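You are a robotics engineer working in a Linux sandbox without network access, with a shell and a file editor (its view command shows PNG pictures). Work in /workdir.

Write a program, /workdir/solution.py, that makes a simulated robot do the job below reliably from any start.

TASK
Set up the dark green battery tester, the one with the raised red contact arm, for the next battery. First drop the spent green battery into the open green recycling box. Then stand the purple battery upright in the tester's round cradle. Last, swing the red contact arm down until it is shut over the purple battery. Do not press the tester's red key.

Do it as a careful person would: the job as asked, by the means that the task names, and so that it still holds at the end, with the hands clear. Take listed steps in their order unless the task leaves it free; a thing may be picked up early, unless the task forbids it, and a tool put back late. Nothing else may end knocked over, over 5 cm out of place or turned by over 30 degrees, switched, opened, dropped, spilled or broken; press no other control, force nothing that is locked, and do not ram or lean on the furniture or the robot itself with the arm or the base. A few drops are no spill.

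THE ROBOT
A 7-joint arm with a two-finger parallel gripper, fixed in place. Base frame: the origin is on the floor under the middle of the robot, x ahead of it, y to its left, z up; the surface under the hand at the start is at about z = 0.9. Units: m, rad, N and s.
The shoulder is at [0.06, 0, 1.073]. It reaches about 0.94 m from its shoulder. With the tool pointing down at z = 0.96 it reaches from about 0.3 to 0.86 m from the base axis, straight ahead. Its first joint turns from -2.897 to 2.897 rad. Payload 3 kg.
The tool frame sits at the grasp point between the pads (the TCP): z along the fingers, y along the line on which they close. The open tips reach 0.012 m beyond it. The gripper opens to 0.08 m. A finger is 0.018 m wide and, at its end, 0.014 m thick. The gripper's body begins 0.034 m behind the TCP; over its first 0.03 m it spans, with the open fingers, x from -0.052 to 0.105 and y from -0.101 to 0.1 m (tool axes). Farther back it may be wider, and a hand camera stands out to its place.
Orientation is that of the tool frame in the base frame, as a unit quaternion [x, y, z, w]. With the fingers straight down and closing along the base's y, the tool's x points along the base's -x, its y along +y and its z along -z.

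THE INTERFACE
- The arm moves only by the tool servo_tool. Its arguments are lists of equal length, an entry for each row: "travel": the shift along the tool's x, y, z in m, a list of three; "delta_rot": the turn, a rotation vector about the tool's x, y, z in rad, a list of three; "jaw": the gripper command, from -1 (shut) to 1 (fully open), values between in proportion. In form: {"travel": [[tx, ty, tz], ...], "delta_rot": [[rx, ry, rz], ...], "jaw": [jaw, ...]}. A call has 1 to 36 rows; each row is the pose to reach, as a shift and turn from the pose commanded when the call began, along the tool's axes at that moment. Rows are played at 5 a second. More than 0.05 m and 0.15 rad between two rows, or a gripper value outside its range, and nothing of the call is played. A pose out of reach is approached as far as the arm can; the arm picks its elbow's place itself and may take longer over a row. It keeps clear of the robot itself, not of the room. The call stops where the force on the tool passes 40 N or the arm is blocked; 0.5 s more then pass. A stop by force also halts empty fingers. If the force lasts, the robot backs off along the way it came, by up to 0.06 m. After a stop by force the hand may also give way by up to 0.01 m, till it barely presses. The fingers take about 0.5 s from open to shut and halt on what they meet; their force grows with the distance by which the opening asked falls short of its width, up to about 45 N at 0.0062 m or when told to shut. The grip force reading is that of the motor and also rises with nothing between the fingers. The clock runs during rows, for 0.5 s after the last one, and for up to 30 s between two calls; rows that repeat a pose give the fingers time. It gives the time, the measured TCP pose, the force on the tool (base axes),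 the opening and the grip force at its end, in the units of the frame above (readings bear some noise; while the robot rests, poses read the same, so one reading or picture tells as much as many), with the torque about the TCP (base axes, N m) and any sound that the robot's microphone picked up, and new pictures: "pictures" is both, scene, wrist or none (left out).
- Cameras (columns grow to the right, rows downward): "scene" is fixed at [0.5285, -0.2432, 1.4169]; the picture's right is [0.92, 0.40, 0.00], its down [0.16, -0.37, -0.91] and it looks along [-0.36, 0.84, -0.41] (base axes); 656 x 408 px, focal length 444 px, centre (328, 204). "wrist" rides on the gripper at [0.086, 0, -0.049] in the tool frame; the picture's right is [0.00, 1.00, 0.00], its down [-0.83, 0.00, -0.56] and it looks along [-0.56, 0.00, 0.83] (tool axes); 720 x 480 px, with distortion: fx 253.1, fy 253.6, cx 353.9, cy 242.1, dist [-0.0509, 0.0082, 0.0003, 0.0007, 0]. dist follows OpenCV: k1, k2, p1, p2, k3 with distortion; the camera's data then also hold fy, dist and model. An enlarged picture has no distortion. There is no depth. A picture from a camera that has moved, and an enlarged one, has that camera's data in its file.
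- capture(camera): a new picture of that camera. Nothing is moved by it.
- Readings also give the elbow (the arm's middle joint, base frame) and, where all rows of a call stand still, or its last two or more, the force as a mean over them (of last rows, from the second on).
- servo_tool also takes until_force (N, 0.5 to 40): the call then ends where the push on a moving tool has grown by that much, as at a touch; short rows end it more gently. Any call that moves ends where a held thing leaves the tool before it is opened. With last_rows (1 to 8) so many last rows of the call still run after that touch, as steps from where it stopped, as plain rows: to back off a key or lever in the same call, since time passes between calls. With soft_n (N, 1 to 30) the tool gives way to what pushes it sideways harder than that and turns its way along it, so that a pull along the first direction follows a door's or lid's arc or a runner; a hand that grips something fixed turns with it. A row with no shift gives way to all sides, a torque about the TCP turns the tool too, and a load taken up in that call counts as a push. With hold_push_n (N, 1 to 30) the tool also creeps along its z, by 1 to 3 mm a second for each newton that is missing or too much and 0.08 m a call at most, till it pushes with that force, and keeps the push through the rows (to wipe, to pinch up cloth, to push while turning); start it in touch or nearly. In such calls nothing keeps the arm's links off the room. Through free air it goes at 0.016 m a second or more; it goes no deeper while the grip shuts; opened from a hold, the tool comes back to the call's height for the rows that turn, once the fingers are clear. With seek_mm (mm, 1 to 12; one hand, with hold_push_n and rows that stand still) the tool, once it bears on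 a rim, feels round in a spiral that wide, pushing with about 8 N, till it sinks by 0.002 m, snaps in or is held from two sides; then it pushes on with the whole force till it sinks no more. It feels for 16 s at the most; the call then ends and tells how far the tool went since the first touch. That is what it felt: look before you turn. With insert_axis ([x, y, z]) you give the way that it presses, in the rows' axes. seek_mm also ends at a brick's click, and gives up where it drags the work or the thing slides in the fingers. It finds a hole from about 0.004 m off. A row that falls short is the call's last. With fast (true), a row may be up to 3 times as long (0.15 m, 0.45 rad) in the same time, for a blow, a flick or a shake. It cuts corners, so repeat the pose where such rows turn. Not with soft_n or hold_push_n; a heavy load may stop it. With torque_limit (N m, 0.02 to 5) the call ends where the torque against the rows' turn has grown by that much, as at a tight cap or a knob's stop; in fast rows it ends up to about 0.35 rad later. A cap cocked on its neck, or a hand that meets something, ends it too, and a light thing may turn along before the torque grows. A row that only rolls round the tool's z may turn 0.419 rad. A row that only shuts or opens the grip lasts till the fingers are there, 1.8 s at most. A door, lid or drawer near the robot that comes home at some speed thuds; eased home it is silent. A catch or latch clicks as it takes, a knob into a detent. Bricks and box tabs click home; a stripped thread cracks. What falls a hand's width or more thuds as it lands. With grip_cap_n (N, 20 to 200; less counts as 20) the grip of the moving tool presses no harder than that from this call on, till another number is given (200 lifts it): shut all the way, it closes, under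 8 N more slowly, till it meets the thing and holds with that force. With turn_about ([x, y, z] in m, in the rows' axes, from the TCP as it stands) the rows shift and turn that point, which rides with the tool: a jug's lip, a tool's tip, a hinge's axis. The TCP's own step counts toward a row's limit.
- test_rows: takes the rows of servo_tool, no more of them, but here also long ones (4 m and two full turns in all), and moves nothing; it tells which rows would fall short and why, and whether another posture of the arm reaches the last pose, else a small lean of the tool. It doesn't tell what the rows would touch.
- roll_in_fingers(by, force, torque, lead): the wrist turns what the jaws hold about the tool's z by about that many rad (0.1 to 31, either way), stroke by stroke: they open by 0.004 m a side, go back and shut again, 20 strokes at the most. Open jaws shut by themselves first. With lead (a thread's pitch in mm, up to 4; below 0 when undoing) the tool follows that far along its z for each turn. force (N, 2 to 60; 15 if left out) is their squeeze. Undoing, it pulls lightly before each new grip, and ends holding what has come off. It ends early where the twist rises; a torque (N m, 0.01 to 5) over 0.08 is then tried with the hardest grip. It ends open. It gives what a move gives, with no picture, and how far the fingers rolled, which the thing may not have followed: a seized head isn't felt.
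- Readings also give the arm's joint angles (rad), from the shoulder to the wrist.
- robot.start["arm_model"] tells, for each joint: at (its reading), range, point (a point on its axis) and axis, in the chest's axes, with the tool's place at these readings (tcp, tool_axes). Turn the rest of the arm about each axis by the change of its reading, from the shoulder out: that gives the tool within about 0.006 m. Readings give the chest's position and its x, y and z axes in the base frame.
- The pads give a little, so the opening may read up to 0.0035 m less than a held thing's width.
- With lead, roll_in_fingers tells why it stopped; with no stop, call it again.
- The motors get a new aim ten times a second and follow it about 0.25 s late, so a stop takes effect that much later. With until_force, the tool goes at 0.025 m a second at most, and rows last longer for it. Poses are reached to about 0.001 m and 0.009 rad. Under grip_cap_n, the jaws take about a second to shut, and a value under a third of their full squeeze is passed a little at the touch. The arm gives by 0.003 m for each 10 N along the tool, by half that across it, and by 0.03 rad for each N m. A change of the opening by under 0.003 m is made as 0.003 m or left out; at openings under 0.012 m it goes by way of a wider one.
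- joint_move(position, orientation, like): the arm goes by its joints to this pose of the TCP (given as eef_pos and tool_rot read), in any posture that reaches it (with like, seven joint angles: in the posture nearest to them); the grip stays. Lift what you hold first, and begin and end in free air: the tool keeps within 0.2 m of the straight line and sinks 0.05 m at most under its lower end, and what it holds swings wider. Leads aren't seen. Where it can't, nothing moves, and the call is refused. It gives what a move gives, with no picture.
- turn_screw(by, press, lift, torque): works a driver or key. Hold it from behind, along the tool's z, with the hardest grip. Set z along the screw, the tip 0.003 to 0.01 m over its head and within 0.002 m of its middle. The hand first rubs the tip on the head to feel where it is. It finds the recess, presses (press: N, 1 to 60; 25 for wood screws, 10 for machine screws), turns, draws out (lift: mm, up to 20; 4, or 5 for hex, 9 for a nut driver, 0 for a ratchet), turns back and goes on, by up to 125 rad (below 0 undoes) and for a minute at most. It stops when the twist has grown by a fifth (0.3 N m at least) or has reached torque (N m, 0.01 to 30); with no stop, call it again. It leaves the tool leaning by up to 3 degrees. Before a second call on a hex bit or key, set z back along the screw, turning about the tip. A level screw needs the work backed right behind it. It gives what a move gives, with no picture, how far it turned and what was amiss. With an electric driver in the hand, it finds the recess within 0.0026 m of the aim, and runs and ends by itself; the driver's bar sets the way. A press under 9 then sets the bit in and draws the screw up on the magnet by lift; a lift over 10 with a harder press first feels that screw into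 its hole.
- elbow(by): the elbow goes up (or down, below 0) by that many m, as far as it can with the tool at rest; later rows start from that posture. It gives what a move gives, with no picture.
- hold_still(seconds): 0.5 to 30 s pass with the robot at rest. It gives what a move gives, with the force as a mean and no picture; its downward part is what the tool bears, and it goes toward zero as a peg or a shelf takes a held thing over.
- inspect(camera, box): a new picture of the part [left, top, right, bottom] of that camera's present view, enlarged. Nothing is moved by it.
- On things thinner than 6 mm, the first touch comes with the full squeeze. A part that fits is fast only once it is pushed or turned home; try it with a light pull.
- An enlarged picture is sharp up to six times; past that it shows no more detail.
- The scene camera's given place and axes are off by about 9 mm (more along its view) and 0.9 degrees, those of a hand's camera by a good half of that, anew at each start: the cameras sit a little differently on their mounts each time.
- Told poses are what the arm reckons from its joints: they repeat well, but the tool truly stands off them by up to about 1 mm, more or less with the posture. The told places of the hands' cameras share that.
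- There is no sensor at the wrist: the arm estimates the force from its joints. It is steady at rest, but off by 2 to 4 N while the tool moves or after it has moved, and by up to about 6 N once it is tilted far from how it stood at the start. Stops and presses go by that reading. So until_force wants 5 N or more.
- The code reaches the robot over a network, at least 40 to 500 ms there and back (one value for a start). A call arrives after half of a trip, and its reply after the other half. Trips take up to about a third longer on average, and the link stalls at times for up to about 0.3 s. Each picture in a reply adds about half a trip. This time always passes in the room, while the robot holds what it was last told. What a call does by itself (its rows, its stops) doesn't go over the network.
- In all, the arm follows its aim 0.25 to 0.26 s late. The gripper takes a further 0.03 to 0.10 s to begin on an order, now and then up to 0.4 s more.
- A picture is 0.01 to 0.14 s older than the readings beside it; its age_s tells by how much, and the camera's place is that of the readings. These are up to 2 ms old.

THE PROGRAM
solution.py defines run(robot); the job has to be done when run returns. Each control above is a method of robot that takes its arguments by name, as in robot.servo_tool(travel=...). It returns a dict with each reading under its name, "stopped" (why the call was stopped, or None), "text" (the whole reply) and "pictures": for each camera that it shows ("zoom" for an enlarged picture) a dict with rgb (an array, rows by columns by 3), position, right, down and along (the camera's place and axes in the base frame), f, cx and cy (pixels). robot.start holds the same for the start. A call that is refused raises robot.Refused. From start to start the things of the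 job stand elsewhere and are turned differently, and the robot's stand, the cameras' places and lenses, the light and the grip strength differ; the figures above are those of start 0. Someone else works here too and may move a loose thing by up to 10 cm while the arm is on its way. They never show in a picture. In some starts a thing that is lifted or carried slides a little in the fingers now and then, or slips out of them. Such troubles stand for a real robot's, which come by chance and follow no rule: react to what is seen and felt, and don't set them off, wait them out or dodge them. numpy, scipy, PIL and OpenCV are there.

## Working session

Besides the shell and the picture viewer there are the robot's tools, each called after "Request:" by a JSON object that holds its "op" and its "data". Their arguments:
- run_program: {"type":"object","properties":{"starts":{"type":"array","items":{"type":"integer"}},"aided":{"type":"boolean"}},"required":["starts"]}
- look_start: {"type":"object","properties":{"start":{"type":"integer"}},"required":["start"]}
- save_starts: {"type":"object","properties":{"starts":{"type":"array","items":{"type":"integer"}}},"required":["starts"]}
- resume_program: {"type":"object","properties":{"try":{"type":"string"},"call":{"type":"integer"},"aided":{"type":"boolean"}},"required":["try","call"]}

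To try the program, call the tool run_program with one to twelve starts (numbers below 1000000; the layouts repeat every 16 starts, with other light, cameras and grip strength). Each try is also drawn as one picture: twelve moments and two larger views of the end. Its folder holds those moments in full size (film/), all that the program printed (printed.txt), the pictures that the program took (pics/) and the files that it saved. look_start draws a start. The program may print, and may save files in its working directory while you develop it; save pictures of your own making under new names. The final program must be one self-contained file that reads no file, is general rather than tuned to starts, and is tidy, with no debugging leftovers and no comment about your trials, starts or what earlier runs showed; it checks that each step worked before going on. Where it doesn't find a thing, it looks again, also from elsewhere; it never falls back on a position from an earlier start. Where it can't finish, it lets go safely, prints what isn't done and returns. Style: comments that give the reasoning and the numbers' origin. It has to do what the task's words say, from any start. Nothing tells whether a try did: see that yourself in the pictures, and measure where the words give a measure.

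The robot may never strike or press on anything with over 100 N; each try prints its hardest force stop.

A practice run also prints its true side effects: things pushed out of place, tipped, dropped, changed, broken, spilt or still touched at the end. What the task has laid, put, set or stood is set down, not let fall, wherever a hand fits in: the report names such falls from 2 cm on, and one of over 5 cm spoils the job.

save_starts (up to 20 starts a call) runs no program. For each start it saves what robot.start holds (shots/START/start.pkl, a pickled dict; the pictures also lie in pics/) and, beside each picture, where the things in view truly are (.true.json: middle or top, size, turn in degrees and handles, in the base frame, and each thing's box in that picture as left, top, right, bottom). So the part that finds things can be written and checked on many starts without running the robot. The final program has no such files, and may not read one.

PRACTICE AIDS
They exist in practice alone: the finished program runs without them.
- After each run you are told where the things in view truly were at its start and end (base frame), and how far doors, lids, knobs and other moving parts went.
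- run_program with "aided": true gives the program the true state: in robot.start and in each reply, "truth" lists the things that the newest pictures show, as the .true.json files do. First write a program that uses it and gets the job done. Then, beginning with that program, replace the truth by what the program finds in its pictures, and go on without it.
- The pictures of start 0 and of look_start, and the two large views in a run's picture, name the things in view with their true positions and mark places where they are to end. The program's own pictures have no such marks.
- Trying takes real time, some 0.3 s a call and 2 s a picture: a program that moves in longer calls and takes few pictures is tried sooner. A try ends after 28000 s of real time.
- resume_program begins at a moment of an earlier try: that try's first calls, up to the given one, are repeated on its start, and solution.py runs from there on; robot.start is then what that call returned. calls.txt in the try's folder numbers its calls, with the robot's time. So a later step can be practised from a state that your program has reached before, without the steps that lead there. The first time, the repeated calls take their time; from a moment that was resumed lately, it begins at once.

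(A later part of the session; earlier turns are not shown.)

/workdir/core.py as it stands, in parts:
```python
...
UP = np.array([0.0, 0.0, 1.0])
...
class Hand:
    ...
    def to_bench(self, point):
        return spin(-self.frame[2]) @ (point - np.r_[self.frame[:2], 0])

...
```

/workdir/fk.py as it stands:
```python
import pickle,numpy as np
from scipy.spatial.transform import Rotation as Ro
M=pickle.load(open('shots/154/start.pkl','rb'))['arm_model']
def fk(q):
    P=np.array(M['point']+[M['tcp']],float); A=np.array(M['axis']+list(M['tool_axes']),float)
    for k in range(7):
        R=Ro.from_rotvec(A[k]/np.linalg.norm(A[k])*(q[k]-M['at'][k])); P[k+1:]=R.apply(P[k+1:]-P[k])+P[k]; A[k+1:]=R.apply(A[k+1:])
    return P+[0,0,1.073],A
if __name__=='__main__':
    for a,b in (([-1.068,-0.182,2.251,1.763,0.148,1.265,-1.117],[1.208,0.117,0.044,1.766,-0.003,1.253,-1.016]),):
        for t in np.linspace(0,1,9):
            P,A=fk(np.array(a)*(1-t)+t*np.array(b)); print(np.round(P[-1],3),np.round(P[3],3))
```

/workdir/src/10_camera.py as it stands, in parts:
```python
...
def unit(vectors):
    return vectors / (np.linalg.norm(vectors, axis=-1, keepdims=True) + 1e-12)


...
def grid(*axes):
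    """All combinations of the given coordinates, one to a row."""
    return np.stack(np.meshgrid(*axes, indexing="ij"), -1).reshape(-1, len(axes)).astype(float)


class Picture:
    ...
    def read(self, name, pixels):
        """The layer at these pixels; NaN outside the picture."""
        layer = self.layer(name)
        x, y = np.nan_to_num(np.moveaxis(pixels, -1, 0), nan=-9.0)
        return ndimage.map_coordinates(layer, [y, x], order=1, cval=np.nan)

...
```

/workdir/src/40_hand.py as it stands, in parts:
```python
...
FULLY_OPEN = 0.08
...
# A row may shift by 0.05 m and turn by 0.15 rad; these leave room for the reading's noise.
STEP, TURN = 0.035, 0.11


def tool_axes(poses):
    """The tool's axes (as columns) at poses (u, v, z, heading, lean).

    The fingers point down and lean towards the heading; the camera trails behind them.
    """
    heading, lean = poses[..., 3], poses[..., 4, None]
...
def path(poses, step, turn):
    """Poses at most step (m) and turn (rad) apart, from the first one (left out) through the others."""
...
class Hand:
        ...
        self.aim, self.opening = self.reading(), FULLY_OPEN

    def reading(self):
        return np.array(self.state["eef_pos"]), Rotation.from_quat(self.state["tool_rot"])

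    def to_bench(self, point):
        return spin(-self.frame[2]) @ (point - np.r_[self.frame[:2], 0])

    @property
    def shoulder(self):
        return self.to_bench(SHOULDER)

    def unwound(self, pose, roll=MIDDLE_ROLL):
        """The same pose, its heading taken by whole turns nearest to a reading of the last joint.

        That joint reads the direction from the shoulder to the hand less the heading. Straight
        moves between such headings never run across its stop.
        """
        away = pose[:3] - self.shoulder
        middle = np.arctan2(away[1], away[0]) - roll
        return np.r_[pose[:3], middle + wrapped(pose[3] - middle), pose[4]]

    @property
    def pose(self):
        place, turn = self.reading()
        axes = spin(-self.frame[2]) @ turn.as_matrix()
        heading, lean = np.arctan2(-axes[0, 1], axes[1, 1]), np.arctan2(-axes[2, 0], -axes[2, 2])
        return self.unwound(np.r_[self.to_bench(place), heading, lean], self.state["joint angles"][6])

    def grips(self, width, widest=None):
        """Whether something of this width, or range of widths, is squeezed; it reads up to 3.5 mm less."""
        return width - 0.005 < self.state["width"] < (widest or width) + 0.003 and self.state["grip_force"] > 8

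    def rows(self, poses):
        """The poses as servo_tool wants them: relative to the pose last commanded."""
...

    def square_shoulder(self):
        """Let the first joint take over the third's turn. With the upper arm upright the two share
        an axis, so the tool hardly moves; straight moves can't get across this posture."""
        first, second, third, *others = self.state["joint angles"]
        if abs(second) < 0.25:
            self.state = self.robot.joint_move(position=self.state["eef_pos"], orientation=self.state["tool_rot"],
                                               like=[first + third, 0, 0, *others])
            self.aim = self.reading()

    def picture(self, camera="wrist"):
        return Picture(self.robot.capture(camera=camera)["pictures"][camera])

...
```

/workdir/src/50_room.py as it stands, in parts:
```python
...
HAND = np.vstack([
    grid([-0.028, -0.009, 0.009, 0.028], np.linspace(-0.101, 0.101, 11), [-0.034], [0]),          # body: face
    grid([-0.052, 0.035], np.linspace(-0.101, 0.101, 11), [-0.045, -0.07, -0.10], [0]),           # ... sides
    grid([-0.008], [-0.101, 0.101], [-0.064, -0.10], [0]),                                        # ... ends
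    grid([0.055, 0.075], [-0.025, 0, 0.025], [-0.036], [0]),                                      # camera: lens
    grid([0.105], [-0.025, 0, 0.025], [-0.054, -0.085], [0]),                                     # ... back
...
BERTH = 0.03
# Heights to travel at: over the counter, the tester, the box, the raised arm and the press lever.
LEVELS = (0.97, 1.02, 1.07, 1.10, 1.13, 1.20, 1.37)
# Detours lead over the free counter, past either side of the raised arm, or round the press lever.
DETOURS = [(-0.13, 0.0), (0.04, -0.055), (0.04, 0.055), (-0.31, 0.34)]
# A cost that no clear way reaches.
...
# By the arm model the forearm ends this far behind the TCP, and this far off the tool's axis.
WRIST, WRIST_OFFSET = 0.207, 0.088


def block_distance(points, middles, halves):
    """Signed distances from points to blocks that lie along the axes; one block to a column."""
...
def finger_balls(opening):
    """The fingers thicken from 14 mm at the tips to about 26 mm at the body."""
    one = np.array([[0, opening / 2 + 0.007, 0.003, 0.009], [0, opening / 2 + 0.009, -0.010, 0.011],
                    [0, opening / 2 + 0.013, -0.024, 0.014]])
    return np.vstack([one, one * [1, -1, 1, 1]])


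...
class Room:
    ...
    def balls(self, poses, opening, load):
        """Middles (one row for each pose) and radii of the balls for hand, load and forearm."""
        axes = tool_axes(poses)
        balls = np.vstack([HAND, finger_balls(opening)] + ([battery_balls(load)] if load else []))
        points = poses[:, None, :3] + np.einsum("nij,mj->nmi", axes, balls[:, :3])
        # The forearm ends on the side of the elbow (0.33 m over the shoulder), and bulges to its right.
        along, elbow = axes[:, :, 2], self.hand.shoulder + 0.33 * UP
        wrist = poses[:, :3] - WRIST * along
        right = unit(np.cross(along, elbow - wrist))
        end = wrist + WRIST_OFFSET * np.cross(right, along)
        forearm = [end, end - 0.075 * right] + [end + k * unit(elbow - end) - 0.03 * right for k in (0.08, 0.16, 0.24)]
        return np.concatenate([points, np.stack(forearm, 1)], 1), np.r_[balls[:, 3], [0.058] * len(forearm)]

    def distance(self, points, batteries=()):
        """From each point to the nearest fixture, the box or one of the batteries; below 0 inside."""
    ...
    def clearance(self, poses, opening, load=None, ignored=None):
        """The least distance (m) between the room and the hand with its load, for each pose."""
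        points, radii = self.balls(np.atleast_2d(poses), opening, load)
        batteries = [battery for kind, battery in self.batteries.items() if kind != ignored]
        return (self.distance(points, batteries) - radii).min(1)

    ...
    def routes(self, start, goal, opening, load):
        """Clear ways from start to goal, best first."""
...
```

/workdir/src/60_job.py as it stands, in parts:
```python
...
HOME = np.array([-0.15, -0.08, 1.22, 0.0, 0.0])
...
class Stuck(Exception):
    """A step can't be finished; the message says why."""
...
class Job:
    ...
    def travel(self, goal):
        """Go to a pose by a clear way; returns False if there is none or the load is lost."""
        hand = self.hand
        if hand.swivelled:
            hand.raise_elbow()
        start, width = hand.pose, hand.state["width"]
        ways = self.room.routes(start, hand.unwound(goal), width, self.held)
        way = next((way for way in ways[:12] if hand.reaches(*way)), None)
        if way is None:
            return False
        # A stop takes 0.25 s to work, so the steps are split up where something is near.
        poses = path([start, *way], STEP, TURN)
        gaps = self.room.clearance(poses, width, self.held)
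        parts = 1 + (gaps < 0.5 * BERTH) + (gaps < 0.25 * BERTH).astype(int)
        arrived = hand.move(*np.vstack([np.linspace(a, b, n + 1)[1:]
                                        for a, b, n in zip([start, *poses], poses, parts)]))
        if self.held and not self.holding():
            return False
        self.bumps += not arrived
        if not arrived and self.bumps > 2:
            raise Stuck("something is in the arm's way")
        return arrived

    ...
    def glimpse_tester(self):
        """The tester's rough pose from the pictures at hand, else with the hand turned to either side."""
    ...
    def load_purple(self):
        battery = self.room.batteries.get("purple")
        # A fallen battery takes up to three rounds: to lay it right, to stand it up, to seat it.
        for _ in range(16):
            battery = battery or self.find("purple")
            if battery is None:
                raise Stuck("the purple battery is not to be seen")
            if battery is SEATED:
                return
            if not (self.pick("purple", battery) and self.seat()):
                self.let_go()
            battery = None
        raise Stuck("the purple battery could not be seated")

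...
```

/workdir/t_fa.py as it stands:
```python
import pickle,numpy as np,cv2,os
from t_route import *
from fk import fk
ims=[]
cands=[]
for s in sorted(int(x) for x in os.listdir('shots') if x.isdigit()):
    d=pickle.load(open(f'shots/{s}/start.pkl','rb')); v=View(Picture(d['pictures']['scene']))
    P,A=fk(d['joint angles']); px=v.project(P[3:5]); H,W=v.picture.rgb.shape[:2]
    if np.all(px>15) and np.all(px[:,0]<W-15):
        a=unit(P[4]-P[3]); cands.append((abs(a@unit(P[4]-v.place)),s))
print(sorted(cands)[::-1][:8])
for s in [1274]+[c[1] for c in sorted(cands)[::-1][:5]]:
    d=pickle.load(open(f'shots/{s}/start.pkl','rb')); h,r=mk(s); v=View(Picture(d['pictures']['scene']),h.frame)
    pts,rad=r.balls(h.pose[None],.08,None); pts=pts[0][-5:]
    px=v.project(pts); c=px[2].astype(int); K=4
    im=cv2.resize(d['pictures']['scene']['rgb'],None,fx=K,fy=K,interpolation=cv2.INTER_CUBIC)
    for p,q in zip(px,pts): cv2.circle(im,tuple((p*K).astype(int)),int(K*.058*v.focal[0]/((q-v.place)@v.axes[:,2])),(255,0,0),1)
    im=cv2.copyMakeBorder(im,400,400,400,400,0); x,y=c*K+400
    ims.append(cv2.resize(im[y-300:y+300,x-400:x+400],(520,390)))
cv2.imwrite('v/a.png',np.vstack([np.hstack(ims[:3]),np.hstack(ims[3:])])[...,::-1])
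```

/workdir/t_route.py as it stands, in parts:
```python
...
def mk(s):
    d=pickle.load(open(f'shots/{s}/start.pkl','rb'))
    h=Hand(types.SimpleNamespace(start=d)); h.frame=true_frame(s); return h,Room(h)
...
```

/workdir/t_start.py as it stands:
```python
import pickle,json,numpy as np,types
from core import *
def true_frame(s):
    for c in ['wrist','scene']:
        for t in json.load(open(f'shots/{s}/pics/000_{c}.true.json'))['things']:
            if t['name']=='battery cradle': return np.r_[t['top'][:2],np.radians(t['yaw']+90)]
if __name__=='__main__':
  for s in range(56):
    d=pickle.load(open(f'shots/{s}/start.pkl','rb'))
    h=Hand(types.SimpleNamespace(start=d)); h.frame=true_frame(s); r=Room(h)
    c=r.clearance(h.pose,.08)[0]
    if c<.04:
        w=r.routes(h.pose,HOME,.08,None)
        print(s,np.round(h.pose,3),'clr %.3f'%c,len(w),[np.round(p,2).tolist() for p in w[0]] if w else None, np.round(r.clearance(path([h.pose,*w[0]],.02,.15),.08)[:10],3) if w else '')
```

View /workdir/v/a.png

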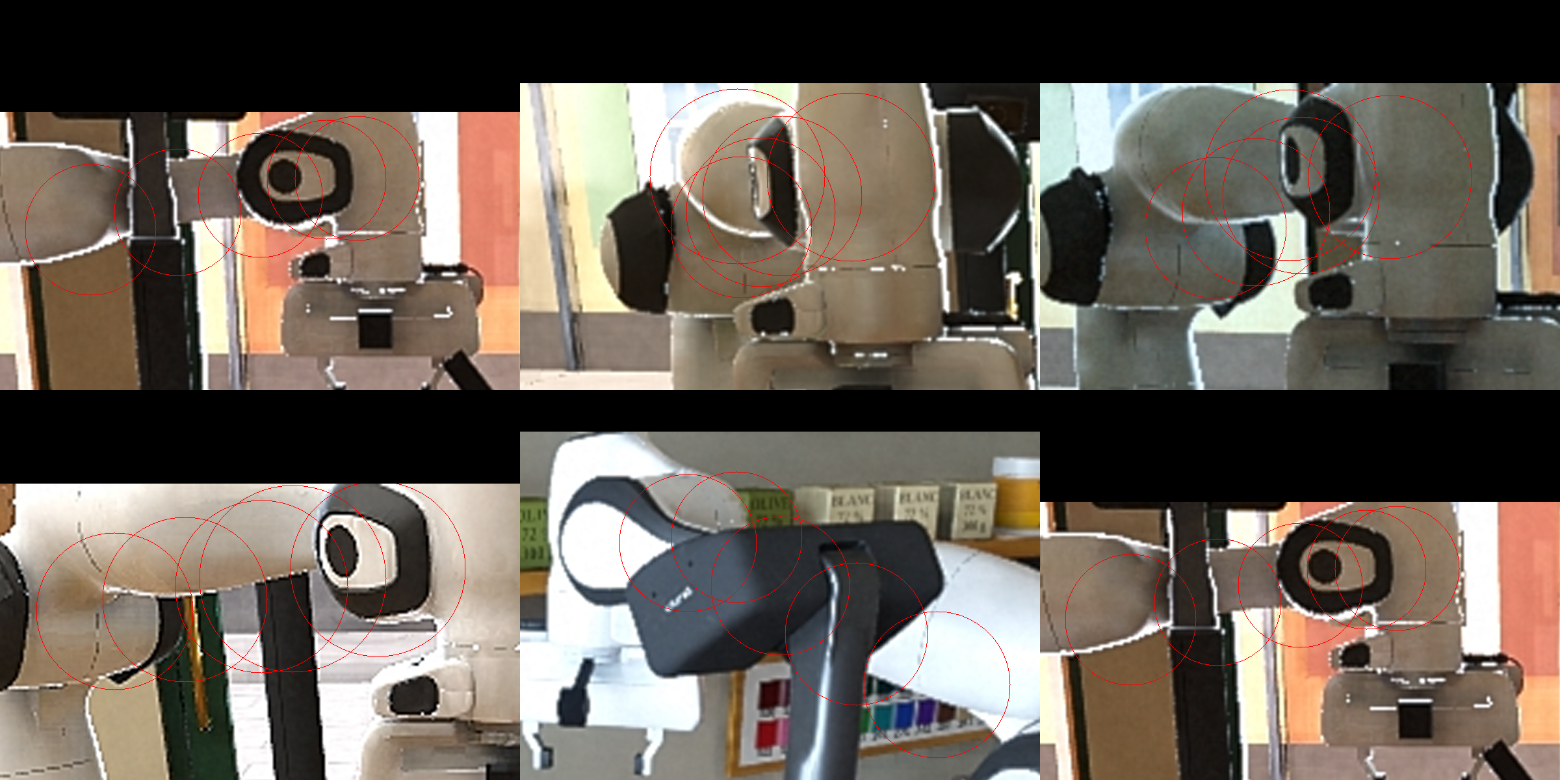

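```bash
cd /workdir; python3 - <<'E'
import re
p='src/50_room.py'; s=open(p).read()
old=s[s.index("        # The forearm ends on the side of the elbow"):s.index("        return np.concatenate([points, np.stack(forearm")]
new='''        # The forearm ends on the side of the elbow (0.33 m over the shoulder), and bulges to its left.
        along, elbow = axes[:, :, 2], self.hand.shoulder + 0.33 * UP
        wrist = poses[:, :3] - WRIST * along
        left = unit(np.cross(along, elbow - wrist))
        end = wrist + WRIST_OFFSET * np.cross(left, along)
        forearm = [end + back * unit(elbow - end) + aside * left for back, aside in FOREARM]
'''
s=s.replace(old,new)
s=s.replace('''WRIST, WRIST_OFFSET = 0.207, 0.088
''','''WRIST, WRIST_OFFSET = 0.207, 0.088
# Its outline in pictures, as balls of 58 mm radius: how far back from its end, and how far to its left.
FOREARM = [(0.0, -0.012), (0.0, 0.065), (0.08, 0.06), (0.16, 0.04), (0.24, 0.0)]
''')
open(p,'w').write(s)
E
./build.sh dev; python3 t_fa.py
cat > t_hook.py <<'E'
from t_route import *
from fk import fk, M
from scipy.optimize import least_squares
np.set_printoptions(precision=3,suppress=True,linewidth=200)
L5=np.array([(0,.0,0,.055),(0,.06,0,.055),(0,0,-.22,.06),(0,0,-.28,.06),(0,.05,-.18,.05),*[(x,y,z,.025) for x in(-.01,.01) for y,z in((.08,-.14),(.085,-.11),(.09,-.08),(.095,-.05))]])
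def balls(q):
    P,A=fk(q); X=A[7:].T
    B=np.vstack([HAND,finger_balls(.08)]); pts=P[7]+B[:,:3]@X.T; r=B[:,3]
    z=unit(A[4]); y=unit(A[5]); x=np.cross(y,z)
    F=P[4]+L5[:,:3]@np.array([x,y,z])
    return np.vstack([pts,F,P[3]]),np.r_[r,L5[:,3],.08],P
def mastgap(pts,r):
    pole=np.where(pts[:,2]<1.56,np.linalg.norm(pts[:,:2]-[-.163,.178],axis=1)-.022,1)
    head=np.linalg.norm(pts-[-.143,.195,1.562],axis=1)-.06
    return (np.minimum(pole,head)-r).min()
def ik(q0,p):
    def res(q):
        P,A=fk(q); return np.r_[100*(P[7]-p),30*(A[7:]-fk(q0)[1][7:]).ravel(),q-q0]
    return least_squares(res,q0).x
def leg(h,r,a,b):
    G=[];R=[]
    for t in np.linspace(0,1,13):
        pts,rad,P=balls(a+(b-a)*t); G.append(mastgap(pts,rad))
        R.append((r.distance(np.array([h.to_bench(p) for p in pts])[None])[0]-rad).min())
    print('  mast',np.round(np.array(G)*1000).astype(int),'room',np.round(np.minimum(R,.999)*1000).astype(int)[:13:2],P[7],b)
if __name__=='__main__':
  W=[[2.0,-.6,.7,1.0,.2,1.7,1.6],[.8,0,0,.6,0,1.7,.8],[.8,-.4,0,1.9,0,1.6,.8]]
  for s in (522,634,682,890,922,1274,3018):
    h,r=mk(s); q0=np.array(h.state['joint angles'])
    P,A=fk(q0); print(s,q0,'y axis',A[5])
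    Q=[q0,ik(q0,P[7]+[-.24,-.03,.04])]+[np.array(w) for w in W]
    for k,(a,b) in enumerate(zip(Q,Q[1:])):
        if s==3018 or k<2: leg(h,r,a,b)
E
python3 t_hook.py
```

```text
[(np.float64(0.9540142455064776), 874), (np.float64(0.858389522049565), 618), (np.float64(0.6960936460723903), 938), (np.float64(0.4845546764697519), 14), (np.float64(0.0752927294337802), 1274), (np.float64(0.0692024500794343), 122)]
522 [ 1.086 -0.614  0.812  2.054  0.431  1.539  1.787] y axis [-0.977 -0.212 -0.   ]
  mast [17 23 29 35 36 39 42 45 50 54 59 64 68] room [40 33 46 56 60 60 60] [-0.43   0.334  1.261] [ 0.506 -0.692  1.46   1.376  0.706  1.787  2.12 ]
  mast [ 68  95 123 150 165 181 199 216 217 218 220 223 226] room [ 60 175 920 920 920 920 920] [-0.302 -0.103  1.654] [ 2.  -0.6  0.7  1.   0.2  1.7  1.6]
634 [ 0.89  -0.717  0.848  2.066  0.515  1.595  1.613] y axis [-0.999 -0.04  -0.   ]
  mast [ 4 10 17 24 26 28 31 35 39 44 50 55 61] room [ 3 40 36 42 47 50 54] [-0.392  0.347  1.261] [ 0.551 -0.723  1.345  1.471  0.723  1.794  2.02 ]
  mast [ 61  89 118 130 145 164 185 199 204 208 213 219 226] room [ 54 332 920 920 920 920 920] [-0.302 -0.103  1.654] [ 2.  -0.6  0.7  1.   0.2  1.7  1.6]
682 [ 0.651 -0.784  0.867  1.876  0.586  1.796  1.496] y axis [-0.997  0.078  0.001]
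  mast [-6  3  9 11 13 16 20 25 30 35 40 45 50] room [  1  36  76  99 103 106 109] [-0.376  0.356  1.32 ] [ 0.377 -0.77   1.28   1.253  0.824  1.997  1.975]
  mast [ 50  82 109 125 145 168 184 192 199 207 214 220 226] room [109 333 920 920 920 920 920] [-0.302 -0.103  1.654] [ 2.  -0.6  0.7  1.   0.2  1.7  1.6]
890 [ 0.822 -0.726  0.874  1.892  0.543  1.738  1.653] y axis [-0.997 -0.081  0.   ]
  mast [ 8  9 13 21 31 37 40 44 48 52 57 61 65] room [ 31  75  90  97 101 103 104] [-0.421  0.338  1.311] [ 0.357 -0.753  1.392  1.168  0.823  1.977  2.09 ]
  mast [ 65  94 125 152 169 189 209 213 217 220 222 224 226] room [104 920 920 920 920 920 920] [-0.302 -0.103  1.654] [ 2.  -0.6  0.7  1.   0.2  1.7  1.6]
922 [ 0.826 -0.703  0.852  1.923  0.513  1.707  1.616] y axis [-0.999 -0.049 -0.   ]
  mast [ 4 11 15 19 23 25 28 32 36 41 45 50 55] room [ 9 51 82 89 93 95 96] [-0.398  0.348  1.305] [ 0.415 -0.725  1.366  1.265  0.768  1.931  2.04 ]
  mast [ 55  85 115 135 152 173 195 201 206 211 216 221 226] room [ 96 347 920 920 920 920 920] [-0.302 -0.103  1.654] [ 2.  -0.6  0.7  1.   0.2  1.7  1.6]
1274 [ 0.885 -0.593  0.897  1.862  0.454  1.665  1.735] y axis [-0.986 -0.165 -0.   ]
  mast [-4  5 12 13 15 19 23 27 32 37 42 47 51] room [ 35  80  96 105 107 103  96] [-0.426  0.358  1.307] [ 0.268 -0.719  1.502  1.106  0.788  1.955  2.109]
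  mast [ 51  80 109 136 161 185 206 218 220 222 224 225 226] room [ 96 370 920 920 920 920 920] [-0.302 -0.103  1.654] [ 2.  -0.6  0.7  1.   0.2  1.7  1.6]
3018 [ 0.942 -0.675  0.857  2.047  0.492  1.576  1.679] y axis [-0.994 -0.108  0.   ]
  mast [ 8 14 22 26 27 30 33 38 42 47 52 58 63] room [22 37 39 47 51 53 55] [-0.411  0.345  1.261] [ 0.508 -0.714  1.406  1.41   0.725  1.798  2.061]
  mast [ 63  91 120 142 155 173 193 208 211 214 217 221 226] room [ 55 348 920 920 920 920 920] [-0.302 -0.103  1.654] [ 2.  -0.6  0.7  1.   0.2  1.7  1.6]
  mast [226 163 108  66  44  39  73  93  85  93 108 131 159] room [920 920 920 920 378 363 920] [0.37  0.319 1.68 ] [0.8 0.  0.  0.6 0.  1.7 0.8]
  mast [159 162 164 166 167 168 169 170 171 171 172 174 175] room [920 920 920 920 920 920 341] [0.357 0.306 1.303] [ 0.8 -0.4  0.   1.9  0.   1.6  0.8]
```

View /workdir/v/a.png

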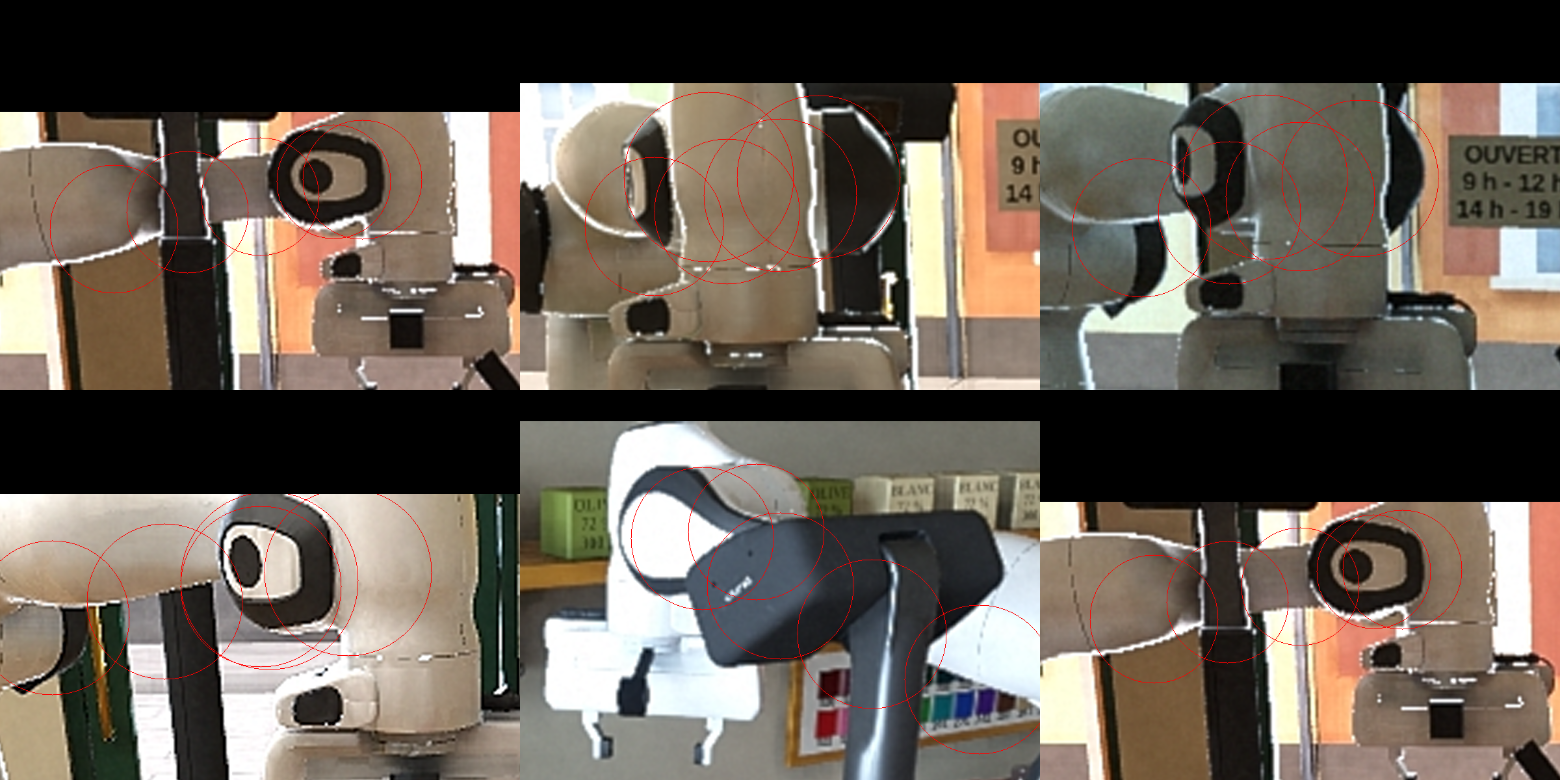

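```bash
cd /workdir; cat > t_hook2.py <<'E'
from t_hook import *
W=[[.45,-.7,1.4,1.3,.75,1.9,2.0],[2.0,-.5,.7,.9,0,1.5,1.6],[.8,-.3,0,.8,0,1.5,.8],[.8,-.4,0,1.9,0,1.55,.8]]
for s in (522,634,682,890,922,1274,3018):
    h,r=mk(s); q0=np.array(h.state['joint angles'])
    Q=[q0]+[np.array(w) for w in W]
    for k,(a,b) in enumerate(zip(Q,Q[1:])):
        if s==3018 or k<1:
            leg(h,r,a,b)
            T=np.array([fk(a+(b-a)*t)[0][7] for t in np.linspace(0,1,13)]); d=unit(T[-1]-T[0]); 
            if s==3018: print('   dev',np.linalg.norm(np.cross(T-T[0],d),axis=1).max())
import os
for s in sorted(int(x) for x in os.listdir('shots') if x.isdigit()):
    d=pickle.load(open(f'shots/{s}/start.pkl','rb')); e,p=np.array(d['elbow'])[:2],np.array(d['eef_pos'])[:2]
    side=np.cross(unit(p-e),np.array([-.16,.18])-e)
    if side<.14: print(s,'%.3f'%side,end='; ')
E
python3 t_hook2.py 2>&1 | grep -v Deprec
```

```text
  side=np.cross(unit(p-e),np.array([-.16,.18])-e)
  mast [17 22 28 33 34 35 37 40 43 46 49 53 56] room [40 39 58 73 81 85 86] [-0.408  0.339  1.293] [ 0.45 -0.7   1.4   1.3   0.75  1.9   2.  ]
  mast [ 4 10 18 22 23 25 28 32 37 41 46 51 56] room [ 3 44 47 59 68 76 86] [-0.408  0.339  1.293] [ 0.45 -0.7   1.4   1.3   0.75  1.9   2.  ]
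  mast [-6  3  8 10 12 16 21 26 32 38 44 50 56] room [ 1 37 76 77 78 79 86] [-0.408  0.339  1.293] [ 0.45 -0.7   1.4   1.3   0.75  1.9   2.  ]
  mast [ 8 12 18 26 30 32 35 38 41 45 48 52 56] room [31 71 75 79 81 82 86] [-0.408  0.339  1.293] [ 0.45 -0.7   1.4   1.3   0.75  1.9   2.  ]
  mast [ 4 11 18 21 22 25 28 32 36 41 46 51 56] room [ 9 53 74 79 81 83 86] [-0.408  0.339  1.293] [ 0.45 -0.7   1.4   1.3   0.75  1.9   2.  ]
  mast [-4  5 14 15 18 21 25 29 34 40 45 50 56] room [35 73 83 88 90 89 86] [-0.408  0.339  1.293] [ 0.45 -0.7   1.4   1.3   0.75  1.9   2.  ]
  mast [ 8 14 22 25 26 28 31 34 38 43 47 52 56] room [22 41 50 63 72 79 86] [-0.408  0.339  1.293] [ 0.45 -0.7   1.4   1.3   0.75  1.9   2.  ]
   dev 0.021397112624787072
  mast [ 56  83 112 130 145 163 174 173 173 176 180 186 193] room [ 86 356 920 920 920 920 920] [-0.299 -0.046  1.732] [ 2.  -0.5  0.7  0.9  0.   1.5  1.6]
   dev 0.09110810828046968
  mast [193 150 116  92  73  74 100 109 110 107 110 118 128] room [920 920 920 920 920 920 920] [0.284 0.231 1.77 ] [ 0.8 -0.3  0.   0.8  0.   1.5  0.8]
   dev 0.18931988616567172
  mast [128 129 130 132 135 138 142 146 151 156 162 169 175] room [920 920 920 418 393 366 341] [0.364 0.313 1.308] [ 0.8  -0.4   0.    1.9   0.    1.55  0.8 ]
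   dev 0.06251915396870972
12 0.131; 17 0.050; 33 0.113; 51 0.045; 122 0.137; 378 0.139; 522 0.023; 634 0.032; 682 0.028; 794 0.134; 890 0.012; 922 0.028; 1274 0.024; 3018 0.026; 
```

```bash
cd /workdir; python3 - <<'E'
p='src/40_hand.py'; s=open(p).read()
s=s.replace('''STEP, TURN = 0.035, 0.11
''','''STEP, TURN = 0.035, 0.11
# The mast on the robot's stand (x and y in the base frame), triangulated from pictures of it.
MAST = np.array([-0.163, 0.178])
# Joint angles that lead from behind the mast to before it, worked out on the arm model:
# sideways off it, upright, turned past its head, and folded down.
ROUND_THE_MAST = [[0.45, -0.7, 1.4, 1.3, 0.75, 1.9, 2.0], [2.0, -0.5, 0.7, 0.9, 0.0, 1.5, 1.6],
                  [0.9, -0.45, 0.0, 0.8, 0.0, 1.5, 0.9], [0.8, -0.4, 0.0, 1.9, 0.0, 1.55, 0.8]]
''')
old=s[s.index("    def square_shoulder(self):"):s.index("    def picture(self")]
new='''    @property
    def hooked(self):
        """Whether the forearm is caught on the mast, which fits into the hollow behind the wrist."""
        forearm = np.linspace(self.state["elbow"], self.state["eef_pos"])
        return np.linalg.norm(forearm[:, :2] - MAST, axis=1).min() < 0.06

    def take_posture(self, angles):
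        """Go to these joint angles; returns whether nothing stopped the arm."""
        model = self.robot.start["arm_model"]
        place, turn = np.array(model["tcp"]), Rotation.from_matrix(np.transpose(model["tool_axes"]))
        for point, axis, change in reversed([*zip(model["point"], model["axis"], np.subtract(angles, model["at"]))]):
            swing = Rotation.from_rotvec(change * np.array(axis))
            place, turn = point + swing.apply(place - point), swing * turn
        self.state = self.robot.joint_move(position=(place + self.state["chest position"]).tolist(),
                                           orientation=turn.as_quat().tolist(), like=angles)
        self.aim = self.reading()
        return not self.state["stopped"]

''' + old
s=s.replace(old,new)
open(p,'w').write(s)
p='src/60_job.py'; s=open(p).read()
s=s.replace('''        hand = self.hand
        hand.frame = self.glimpse_tester()
''','''        hand = self.hand
        if hand.hooked and not all(hand.take_posture(angles) for angles in ROUND_THE_MAST):
            raise Stuck("the arm is caught behind the mast of its stand")
        hand.frame = self.glimpse_tester()
''')
s=s.replace('''        # A fallen battery takes up to three rounds: to lay it right, to stand it up, to seat it.
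        for _ in range(16):''','''        # Each fall takes up to three more rounds: to lay it right, to stand it up, to seat it.
        for _ in range(40):''')
open(p,'w').write(s)
p='src/50_room.py'; s=open(p).read()
s=s.replace('''LEVELS = (0.97, 1.02, 1.07, 1.10, 1.13, 1.20, 1.37)
# Detours lead over the free counter, past either side of the raised arm, or round the press lever.
DETOURS = [(-0.13, 0.0), (0.04, -0.055), (0.04, 0.055), (-0.31, 0.34)]''','''LEVELS = (0.97, 1.02, 1.07, 1.10, 1.13, 1.20, 1.35, 1.37)
# Detours lead over the free counter, past either side of the raised arm, and round or over the press lever.
DETOURS = [(-0.13, 0.0), (0.04, -0.055), (0.04, 0.055), (-0.31, 0.34), (-0.085, 0.12)]''')
open(p,'w').write(s)
E
./build.sh dev
cat > t_s3.py <<'E'
from t_route import *
import os,sys
np.set_printoptions(precision=3,suppress=True,linewidth=200)
for s in sorted(int(x) for x in os.listdir('shots') if x.isdigit()):
    h,r=mk(s); p=h.pose
    if h.hooked: print(s,'hooked'); continue
    if r.clearance(p,.08)[0]>.03 and p[1]<.16: continue
    start=p; shifts = 0.06 * unit(grid([0, -1, 1], [0, -1, 1], [0], [0], [0]))
    gaps = [r.clearance(start + part * shifts, FULLY_OPEN) for part in (0.25, 0.5, 0.75, 1.0)]
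    k=np.argmax(np.minimum(gaps, BERTH).sum(0)); a=start+shifts[k]
    w=r.routes(a,h.unwound(HOME),.08,None)
    G=[round(1000*r.clearance(path([a,*x],.02,.15),.08).min()) for x in w[:12]]
    print(s,s%16,p[:3],'g0 %d'%(1000*r.clearance(p,.08)[0]),shifts[k][:2],np.round(1000*np.array(gaps)[:,k]).astype(int),len(w),G, np.round(w[0][:-1],2)[:,:3].tolist() if w else '')
E
python3 t_s3.py
```

```text
Traceback (most recent call last):
  File "/workdir/t_s3.py", line 13, in <module>
    print(s,s%16,p[:3],'g0 %d'%(1000*r.clearance(p,.08)[0]),shifts[k][:2],np.round(1000*np.array(gaps)[:,k]).astype(int),len(w),G, np.round(w[0][:-1],2)[:,:3].tolist() if w else '')
                                                                                                                                   ~~~~~~~~~~~~~~~~~~~~~^^^^^^
IndexError: too many indices for array: array is 1-dimensional, but 2 were indexed
```

```bash
cd /workdir; sed -i 's/np.round(w\[0\]\[:-1\],2)\[:,:3\]/np.round(w[0],2)[:-1,:3]/' t_s3.py; python3 t_s3.py | cut -c1-230
```

```text
4 4 [-0.056 -0.09   1.296] g0 22 [-0.06  0.  ] [38 53 68 83] 45 [95, 83, 83, 83, 83, 83, 83, 83, 83, 83, 83, 83] []
7 7 [-0.237  0.135  1.28 ] g0 19 [ 0.   -0.06] [30 40 52 65] 50 [73, 65, 65, 65, 65, 65, 65, 65, 65, 64, 65, 64] []
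11 11 [-0.08   0.035  1.347] g0 23 [-0.06  0.  ] [32 44 57 71] 39 [81, 71, 71, 71, 71, 71, 71, 71, 71, 71, 71, 71] []
13 13 [-0.22   0.148  1.248] g0 6 [-0.042 -0.042] [18 31 45 60] 52 [66, 60, 60, 60, 60, 60, 60, 60, 54, 54, 59, 55] []
17 hooked
18 2 [-0.209  0.119  1.277] g0 12 [-0.042 -0.042] [27 41 56 71] 52 [79, 71, 71, 71, 71, 71, 71, 71, 69, 69, 70, 69] []
20 4 [-0.226  0.198  1.313] g0 19 [-0.042  0.042] [25 32 37 44] 32 [25, 27, 15, 22, 21, 21, 22, 21, 7, 22, 21, 7] [[-0.27, 0.24, 1.31], [-0.31, 0.34, 1.13], [-0.15, -0.08, 1.22]]
25 9 [-0.094  0.122  1.262] g0 8 [ 0.   -0.06] [23 37 52 67] 41 [84, 67, 67, 67, 67, 67, 67, 67, 67, 67, 67, 67] []
33 1 [-0.323  0.229  1.221] g0 55 [0. 0.] [56 56 56 56] 44 [30, 30, 30, 30, 30, 30, 30, 21, 19, 21, 20, 20] []
41 9 [-0.031 -0.048  1.295] g0 11 [-0.042  0.042] [24 35 46 56] 31 [67, 56, 56, 56, 56, 56, 56, 56, 56, 56, 56, 56] []
42 10 [-0.072  0.282  1.221] g0 -9 [0.   0.06] [-15   0  15  30] 14 [32, 11, 16, 20, 17, 18, 15, 21, 21, 6, 6, 6] [[-0.1, 0.34, 1.22], [-0.14, 0.35, 1.22], [-0.23, 0.32, 1.22], [-0.31, 0.32, 1.21], [-0.26, 0.26, 1.19], [-0.26, 0.2
45 13 [-0.021 -0.182  1.266] g0 4 [-0.06  0.  ] [19 34 49 64] 47 [74, 64, 64, 64, 64, 64, 64, 64, 64, 64, 64, 64] []
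49 1 [-0.02  -0.174  1.301] g0 3 [-0.06  0.  ] [18 33 48 63] 45 [72, 63, 63, 63, 63, 63, 63, 63, 63, 63, 63, 63] []
51 hooked
106 10 [-0.084  0.15   1.26 ] g0 7 [ 0.042 -0.042] [21 31 36 25] 27 [34, 25, 25, 25, 25, 25, 25, 25, 25, 25, 25, 25] []
122 10 [-0.238  0.206  1.22 ] g0 -10 [ 0.   -0.06] [-3 11 25 40] 41 [45, 40, 40, 40, 40, 40, 40, 39, 39, 39, 39, 29] []
154 10 [-0.18   0.314  1.316] g0 40 [0. 0.] [41 41 41 41] 20 [26, 8, 9, 11, 7, 7, 14, 50, 34, 14, 26, 33] [[-0.2, 0.32, 1.29], [-0.23, 0.35, 1.24], [-0.27, 0.35, 1.18], [-0.31, 0.34, 1.11], [-0.26, 0.23, 1.1], [-0.26, 0.15, 1.12],
362 10 [-0.228  0.288  1.293] g0 9 [0.   0.06] [15 22 32 45] 22 [23, 22, 15, 21, 11, 12, 15, 11, 27, 56, 17, 43] [[-0.23, 0.35, 1.29], [-0.31, 0.34, 1.07], [-0.15, -0.08, 1.22]]
378 10 [-0.284  0.2    1.256] g0 18 [-0.06  0.  ] [34 49 64 79] 47 [62, 42, 42, 62, 62, 62, 62, 62, 62, 51, 43, 51] []
394 10 [-0.074  0.288  1.28 ] g0 2 [0.   0.06] [ 5 15 27 41] 16 [15, 17, 6, 15, 20, 16, 17, 14, 21, 21, 7, 7] [[-0.07, 0.35, 1.28], [-0.31, 0.34, 1.2], [-0.15, -0.08, 1.22]]
426 10 [-0.134  0.197  1.308] g0 21 [ 0.   -0.06] [21 21 23 30] 38 [33, 30, 30, 30, 30, 30, 30, 23, 26, 14, 17, 13] []
474 10 [-0.285  0.201  1.221] g0 21 [-0.06  0.  ] [36 50 65 80] 47 [62, 42, 45, 62, 62, 62, 62, 62, 62, 48, 52, 51] []
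490 10 [-0.147  0.166  1.324] g0 34 [0. 0.] [35 35 35 35] 28 [30, 30, 30, 30, 30, 30, 30, 21, 21, 11, 7, 48] []
522 hooked
554 10 [-0.097  0.287  1.278] g0 0 [0.   0.06] [ 2 12 25 39] 17 [15, 19, 9, 14, 15, 14, 14, 29, 26, 15, 19, 14] [[-0.1, 0.35, 1.28], [-0.31, 0.34, 1.2], [-0.15, -0.08, 1.22]]
634 hooked
682 hooked
794 10 [-0.201  0.185  1.28 ] g0 8 [-0.042 -0.042] [17 26 36 46] 38 [50, 46, 46, 46, 46, 46, 46, 42, 42, 42, 33, 42] []
810 10 [-0.073  0.289  1.278] g0 0 [0.   0.06] [ 3 13 26 40] 16 [15, 19, 6, 15, 20, 16, 17, 14, 21, 21, 7, 7] [[-0.07, 0.35, 1.28], [-0.31, 0.34, 1.2], [-0.15, -0.08, 1.22]]
842 10 [-0.148  0.328  1.298] g0 32 [0. 0.] [33 33 33 33] 18 [32, 15, 15, 11, 13, 16, 33, 46, 23, 18, 35, 33] [[-0.16, 0.35, 1.28], [-0.25, 0.35, 1.24], [-0.3, 0.34, 1.18], [-0.32, 0.33, 1.13], [-0.28, 0.23, 1.15], [-0.26, 0.17, 1
890 hooked
906 10 [-0.106  0.121  1.252] g0 0 [ 0.042 -0.042] [14 25 39 46] 33 [54, 46, 46, 46, 46, 46, 46, 46, 46, 46, 46, 46] []
922 hooked
954 10 [-0.131  0.172  1.268] g0 -8 [0.06 0.  ] [-11   2   9  14] 13 [24, 10, 14, 14, 7, 20, 20, 20, 6, 20, 20, 20] [[-0.09, 0.13, 1.3], [-0.09, 0.0, 1.2], [-0.08, -0.04, 1.17], [-0.12, -0.08, 1.18], [-0.11, -0.08, 1.22]]
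970 10 [-0.208  0.146  1.243] g0 20 [-0.06  0.  ] [35 39 40 43] 50 [47, 43, 43, 43, 43, 43, 43, 39, 40, 40, 43, 40] []
1034 10 [-0.287  0.218  1.221] g0 25 [-0.06  0.  ] [40 54 68 83] 47 [58, 38, 58, 58, 58, 58, 58, 58, 42, 46, 43, 44] []
1210 10 [-0.287  0.218  1.221] g0 25 [-0.06  0.  ] [40 54 69 83] 47 [58, 38, 58, 58, 58, 58, 58, 58, 42, 46, 44, 44] []
1226 10 [-0.076  0.299  1.221] g0 -12 [0.   0.06] [ 3 17 32 35] 15 [25, 7, 20, 16, 15, 15, 14, 22, 22, 10, 9, 10] [[-0.13, 0.35, 1.21], [-0.17, 0.34, 1.21], [-0.22, 0.3, 1.21], [-0.29, 0.31, 1.19], [-0.27, 0.24, 1.19], [-0.26, 0.2
1274 hooked
1306 10 [-0.226  0.284  1.294] g0 7 [0.   0.06] [15 20 30 42] 22 [23, 24, 15, 23, 11, 11, 15, 9, 26, 54, 17, 42] [[-0.23, 0.34, 1.29], [-0.31, 0.34, 1.07], [-0.15, -0.08, 1.22]]
3018 hooked
3034 10 [-0.079  0.29   1.29 ] g0 8 [0.   0.06] [13 21 32 45] 16 [15, 19, 8, 14, 20, 16, 15, 14, 24, 24, 13, 11] [[-0.08, 0.35, 1.29], [-0.31, 0.34, 1.2], [-0.15, -0.08, 1.22]]
```

```bash
cd /workdir; python3 - <<'E'
from t_route import *
from fk import fk
np.set_printoptions(precision=3,suppress=True,linewidth=200)
for s in (17,51,33,12):
    h,r=mk(s); P,A=fk(h.state['joint angles']); print(s,h.pose,h.state['joint angles'],h.state['elbow'],P[4],h.state['eef_pos'])
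E
ls runs | grep "_start17$\|_start51$\|_start33$"
```

```text
17 [-0.39   0.095  1.249 -0.783  0.   ] [0.632, -1.065, 0.714, 2.147, 0.642, 1.864, 1.241] [-0.1711, -0.102, 1.2808] [-0.105  0.244  1.455] [-0.0766, 0.3274, 1.249]
51 [-0.441  0.097  1.253 -0.785  0.004] [0.585, -1.096, 0.716, 2.133, 0.665, 1.895, 1.213] [-0.1811, -0.0951, 1.2729] [-0.108  0.244  1.459] [-0.0776, 0.3275, 1.2527]
33 [-0.323  0.229  1.221 -0.783  0.002] [1.159, -0.244, 0.693, 1.887, 0.155, 1.445, 1.817] [0.0061, 0.0081, 1.3949] [-0.102  0.384  1.428] [-0.1234, 0.4691, 1.2209]
12 [-0.329  0.132  1.253 -0.783 -0.   ] [0.911, -0.494, 0.646, 1.983, 0.288, 1.564, 1.494] [-0.035, -0.0419, 1.383] [-0.03   0.343  1.459] [-0.023, 0.4312, 1.2527]
```

Request:
{"op": "save_starts", "data": {"starts": [56,57,59,60,61,62,63,64,65,66,67,68,69,70,71,72,73,75,76,77]}}

```text
shots/56: start.pkl, pics/000_scene.true.json, pics/000_wrist.true.json
shots/57: start.pkl, pics/000_scene.true.json, pics/000_wrist.true.json
shots/59: start.pkl, pics/000_scene.true.json, pics/000_wrist.true.json
shots/60: start.pkl, pics/000_scene.true.json, pics/000_wrist.true.json
shots/61: start.pkl, pics/000_scene.true.json, pics/000_wrist.true.json
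shots/62: start.pkl, pics/000_scene.true.json, pics/000_wrist.true.json
shots/63: start.pkl, pics/000_scene.true.json, pics/000_wrist.true.json
shots/64: start.pkl, pics/000_scene.true.json, pics/000_wrist.true.json
shots/65: start.pkl, pics/000_scene.true.json, pics/000_wrist.true.json
shots/66: start.pkl, pics/000_scene.true.json, pics/000_wrist.true.json
shots/67: start.pkl, pics/000_scene.true.json, pics/000_wrist.true.json
shots/68: start.pkl, pics/000_scene.true.json, pics/000_wrist.true.json
shots/69: start.pkl, pics/000_scene.true.json, pics/000_wrist.true.json
shots/70: start.pkl, pics/000_scene.true.json, pics/000_wrist.true.json
shots/71: start.pkl, pics/000_scene.true.json, pics/000_wrist.true.json
shots/72: start.pkl, pics/000_scene.true.json, pics/000_wrist.true.json
shots/73: start.pkl, pics/000_scene.true.json, pics/000_wrist.true.json
shots/75: start.pkl, pics/000_scene.true.json, pics/000_wrist.true.json
shots/76: start.pkl, pics/000_scene.true.json, pics/000_wrist.true.json
shots/77: start.pkl, pics/000_scene.true.json, pics/000_wrist.true.json
```

Request:
{"op": "save_starts", "data": {"starts": [78,79,80,81,82,83,84,85,86,87,88,89,91,92,93,94,95,96,97,98]}}

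```text
shots/78: start.pkl, pics/000_scene.true.json, pics/000_wrist.true.json
shots/79: start.pkl, pics/000_scene.true.json, pics/000_wrist.true.json
shots/80: start.pkl, pics/000_scene.true.json, pics/000_wrist.true.json
shots/81: start.pkl, pics/000_scene.true.json, pics/000_wrist.true.json
shots/82: start.pkl, pics/000_scene.true.json, pics/000_wrist.true.json
shots/83: start.pkl, pics/000_scene.true.json, pics/000_wrist.true.json
shots/84: start.pkl, pics/000_scene.true.json, pics/000_wrist.true.json
shots/85: start.pkl, pics/000_scene.true.json, pics/000_wrist.true.json
shots/86: start.pkl, pics/000_scene.true.json, pics/000_wrist.true.json
shots/87: start.pkl, pics/000_scene.true.json, pics/000_wrist.true.json
shots/88: start.pkl, pics/000_scene.true.json, pics/000_wrist.true.json
shots/89: start.pkl, pics/000_scene.true.json, pics/000_wrist.true.json
shots/91: start.pkl, pics/000_scene.true.json, pics/000_wrist.true.json
shots/92: start.pkl, pics/000_scene.true.json, pics/000_wrist.true.json
shots/93: start.pkl, pics/000_scene.true.json, pics/000_wrist.true.json
shots/94: start.pkl, pics/000_scene.true.json, pics/000_wrist.true.json
shots/95: start.pkl, pics/000_scene.true.json, pics/000_wrist.true.json
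shots/96: start.pkl, pics/000_scene.true.json, pics/000_wrist.true.json
shots/97: start.pkl, pics/000_scene.true.json, pics/000_wrist.true.json
shots/98: start.pkl, pics/000_scene.true.json, pics/000_wrist.true.json
```

Request:
{"op": "save_starts", "data": {"starts": [99,100,101,102,103,104,105,107,108,109,110,111,112,113,114,115,116,117,118,119]}}

```text
shots/99: start.pkl, pics/000_scene.true.json, pics/000_wrist.true.json
shots/100: start.pkl, pics/000_scene.true.json, pics/000_wrist.true.json
shots/101: start.pkl, pics/000_scene.true.json, pics/000_wrist.true.json
shots/102: start.pkl, pics/000_scene.true.json, pics/000_wrist.true.json
shots/103: start.pkl, pics/000_scene.true.json, pics/000_wrist.true.json
shots/104: start.pkl, pics/000_scene.true.json, pics/000_wrist.true.json
shots/105: start.pkl, pics/000_scene.true.json, pics/000_wrist.true.json
shots/107: start.pkl, pics/000_scene.true.json, pics/000_wrist.true.json
shots/108: start.pkl, pics/000_scene.true.json, pics/000_wrist.true.json
shots/109: start.pkl, pics/000_scene.true.json, pics/000_wrist.true.json
shots/110: start.pkl, pics/000_scene.true.json, pics/000_wrist.true.json
shots/111: start.pkl, pics/000_scene.true.json, pics/000_wrist.true.json
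shots/112: start.pkl, pics/000_scene.true.json, pics/000_wrist.true.json
shots/113: start.pkl, pics/000_scene.true.json, pics/000_wrist.true.json
shots/114: start.pkl, pics/000_scene.true.json, pics/000_wrist.true.json
shots/115: start.pkl, pics/000_scene.true.json, pics/000_wrist.true.json
shots/116: start.pkl, pics/000_scene.true.json, pics/000_wrist.true.json
shots/117: start.pkl, pics/000_scene.true.json, pics/000_wrist.true.json
shots/118: start.pkl, pics/000_scene.true.json, pics/000_wrist.true.json
shots/119: start.pkl, pics/000_scene.true.json, pics/000_wrist.true.json
```

Request:
{"op": "save_starts", "data": {"starts": [120,121,123,124,125,126,127,128,129,130,131,132,133,134,135,136,137,139,140,141]}}

```text
shots/120: start.pkl, pics/000_scene.true.json, pics/000_wrist.true.json
shots/121: start.pkl, pics/000_scene.true.json, pics/000_wrist.true.json
shots/123: start.pkl, pics/000_scene.true.json, pics/000_wrist.true.json
shots/124: start.pkl, pics/000_scene.true.json, pics/000_wrist.true.json
shots/125: start.pkl, pics/000_scene.true.json, pics/000_wrist.true.json
shots/126: start.pkl, pics/000_scene.true.json, pics/000_wrist.true.json
shots/127: start.pkl, pics/000_scene.true.json, pics/000_wrist.true.json
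shots/128: start.pkl, pics/000_scene.true.json, pics/000_wrist.true.json
shots/129: start.pkl, pics/000_scene.true.json, pics/000_wrist.true.json
shots/130: start.pkl, pics/000_scene.true.json, pics/000_wrist.true.json
shots/131: start.pkl, pics/000_scene.true.json, pics/000_wrist.true.json
shots/132: start.pkl, pics/000_scene.true.json, pics/000_wrist.true.json
shots/133: start.pkl, pics/000_scene.true.json, pics/000_wrist.true.json
shots/134: start.pkl, pics/000_scene.true.json, pics/000_wrist.true.json
shots/135: start.pkl, pics/000_scene.true.json, pics/000_wrist.true.json
shots/136: start.pkl, pics/000_scene.true.json, pics/000_wrist.true.json
shots/137: start.pkl, pics/000_scene.true.json, pics/000_wrist.true.json
shots/139: start.pkl, pics/000_scene.true.json, pics/000_wrist.true.json
shots/140: start.pkl, pics/000_scene.true.json, pics/000_wrist.true.json
shots/141: start.pkl, pics/000_scene.true.json, pics/000_wrist.true.json
```

Request:
{"op": "save_starts", "data": {"starts": [142,143,144,145,146,147,148,149,150,151,152,153,155,156,157,158,159,160,161,162]}}

```text
shots/142: start.pkl, pics/000_scene.true.json, pics/000_wrist.true.json
shots/143: start.pkl, pics/000_scene.true.json, pics/000_wrist.true.json
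shots/144: start.pkl, pics/000_scene.true.json, pics/000_wrist.true.json
shots/145: start.pkl, pics/000_scene.true.json, pics/000_wrist.true.json
shots/146: start.pkl, pics/000_scene.true.json, pics/000_wrist.true.json
shots/147: start.pkl, pics/000_scene.true.json, pics/000_wrist.true.json
shots/148: start.pkl, pics/000_scene.true.json, pics/000_wrist.true.json
shots/149: start.pkl, pics/000_scene.true.json, pics/000_wrist.true.json
shots/150: start.pkl, pics/000_scene.true.json, pics/000_wrist.true.json
shots/151: start.pkl, pics/000_scene.true.json, pics/000_wrist.true.json
shots/152: start.pkl, pics/000_scene.true.json, pics/000_wrist.true.json
shots/153: start.pkl, pics/000_scene.true.json, pics/000_wrist.true.json
shots/155: start.pkl, pics/000_scene.true.json, pics/000_wrist.true.json
shots/156: start.pkl, pics/000_scene.true.json, pics/000_wrist.true.json
shots/157: start.pkl, pics/000_scene.true.json, pics/000_wrist.true.json
shots/158: start.pkl, pics/000_scene.true.json, pics/000_wrist.true.json
shots/159: start.pkl, pics/000_scene.true.json, pics/000_wrist.true.json
shots/160: start.pkl, pics/000_scene.true.json, pics/000_wrist.true.json
shots/161: start.pkl, pics/000_scene.true.json, pics/000_wrist.true.json
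shots/162: start.pkl, pics/000_scene.true.json, pics/000_wrist.true.json
```

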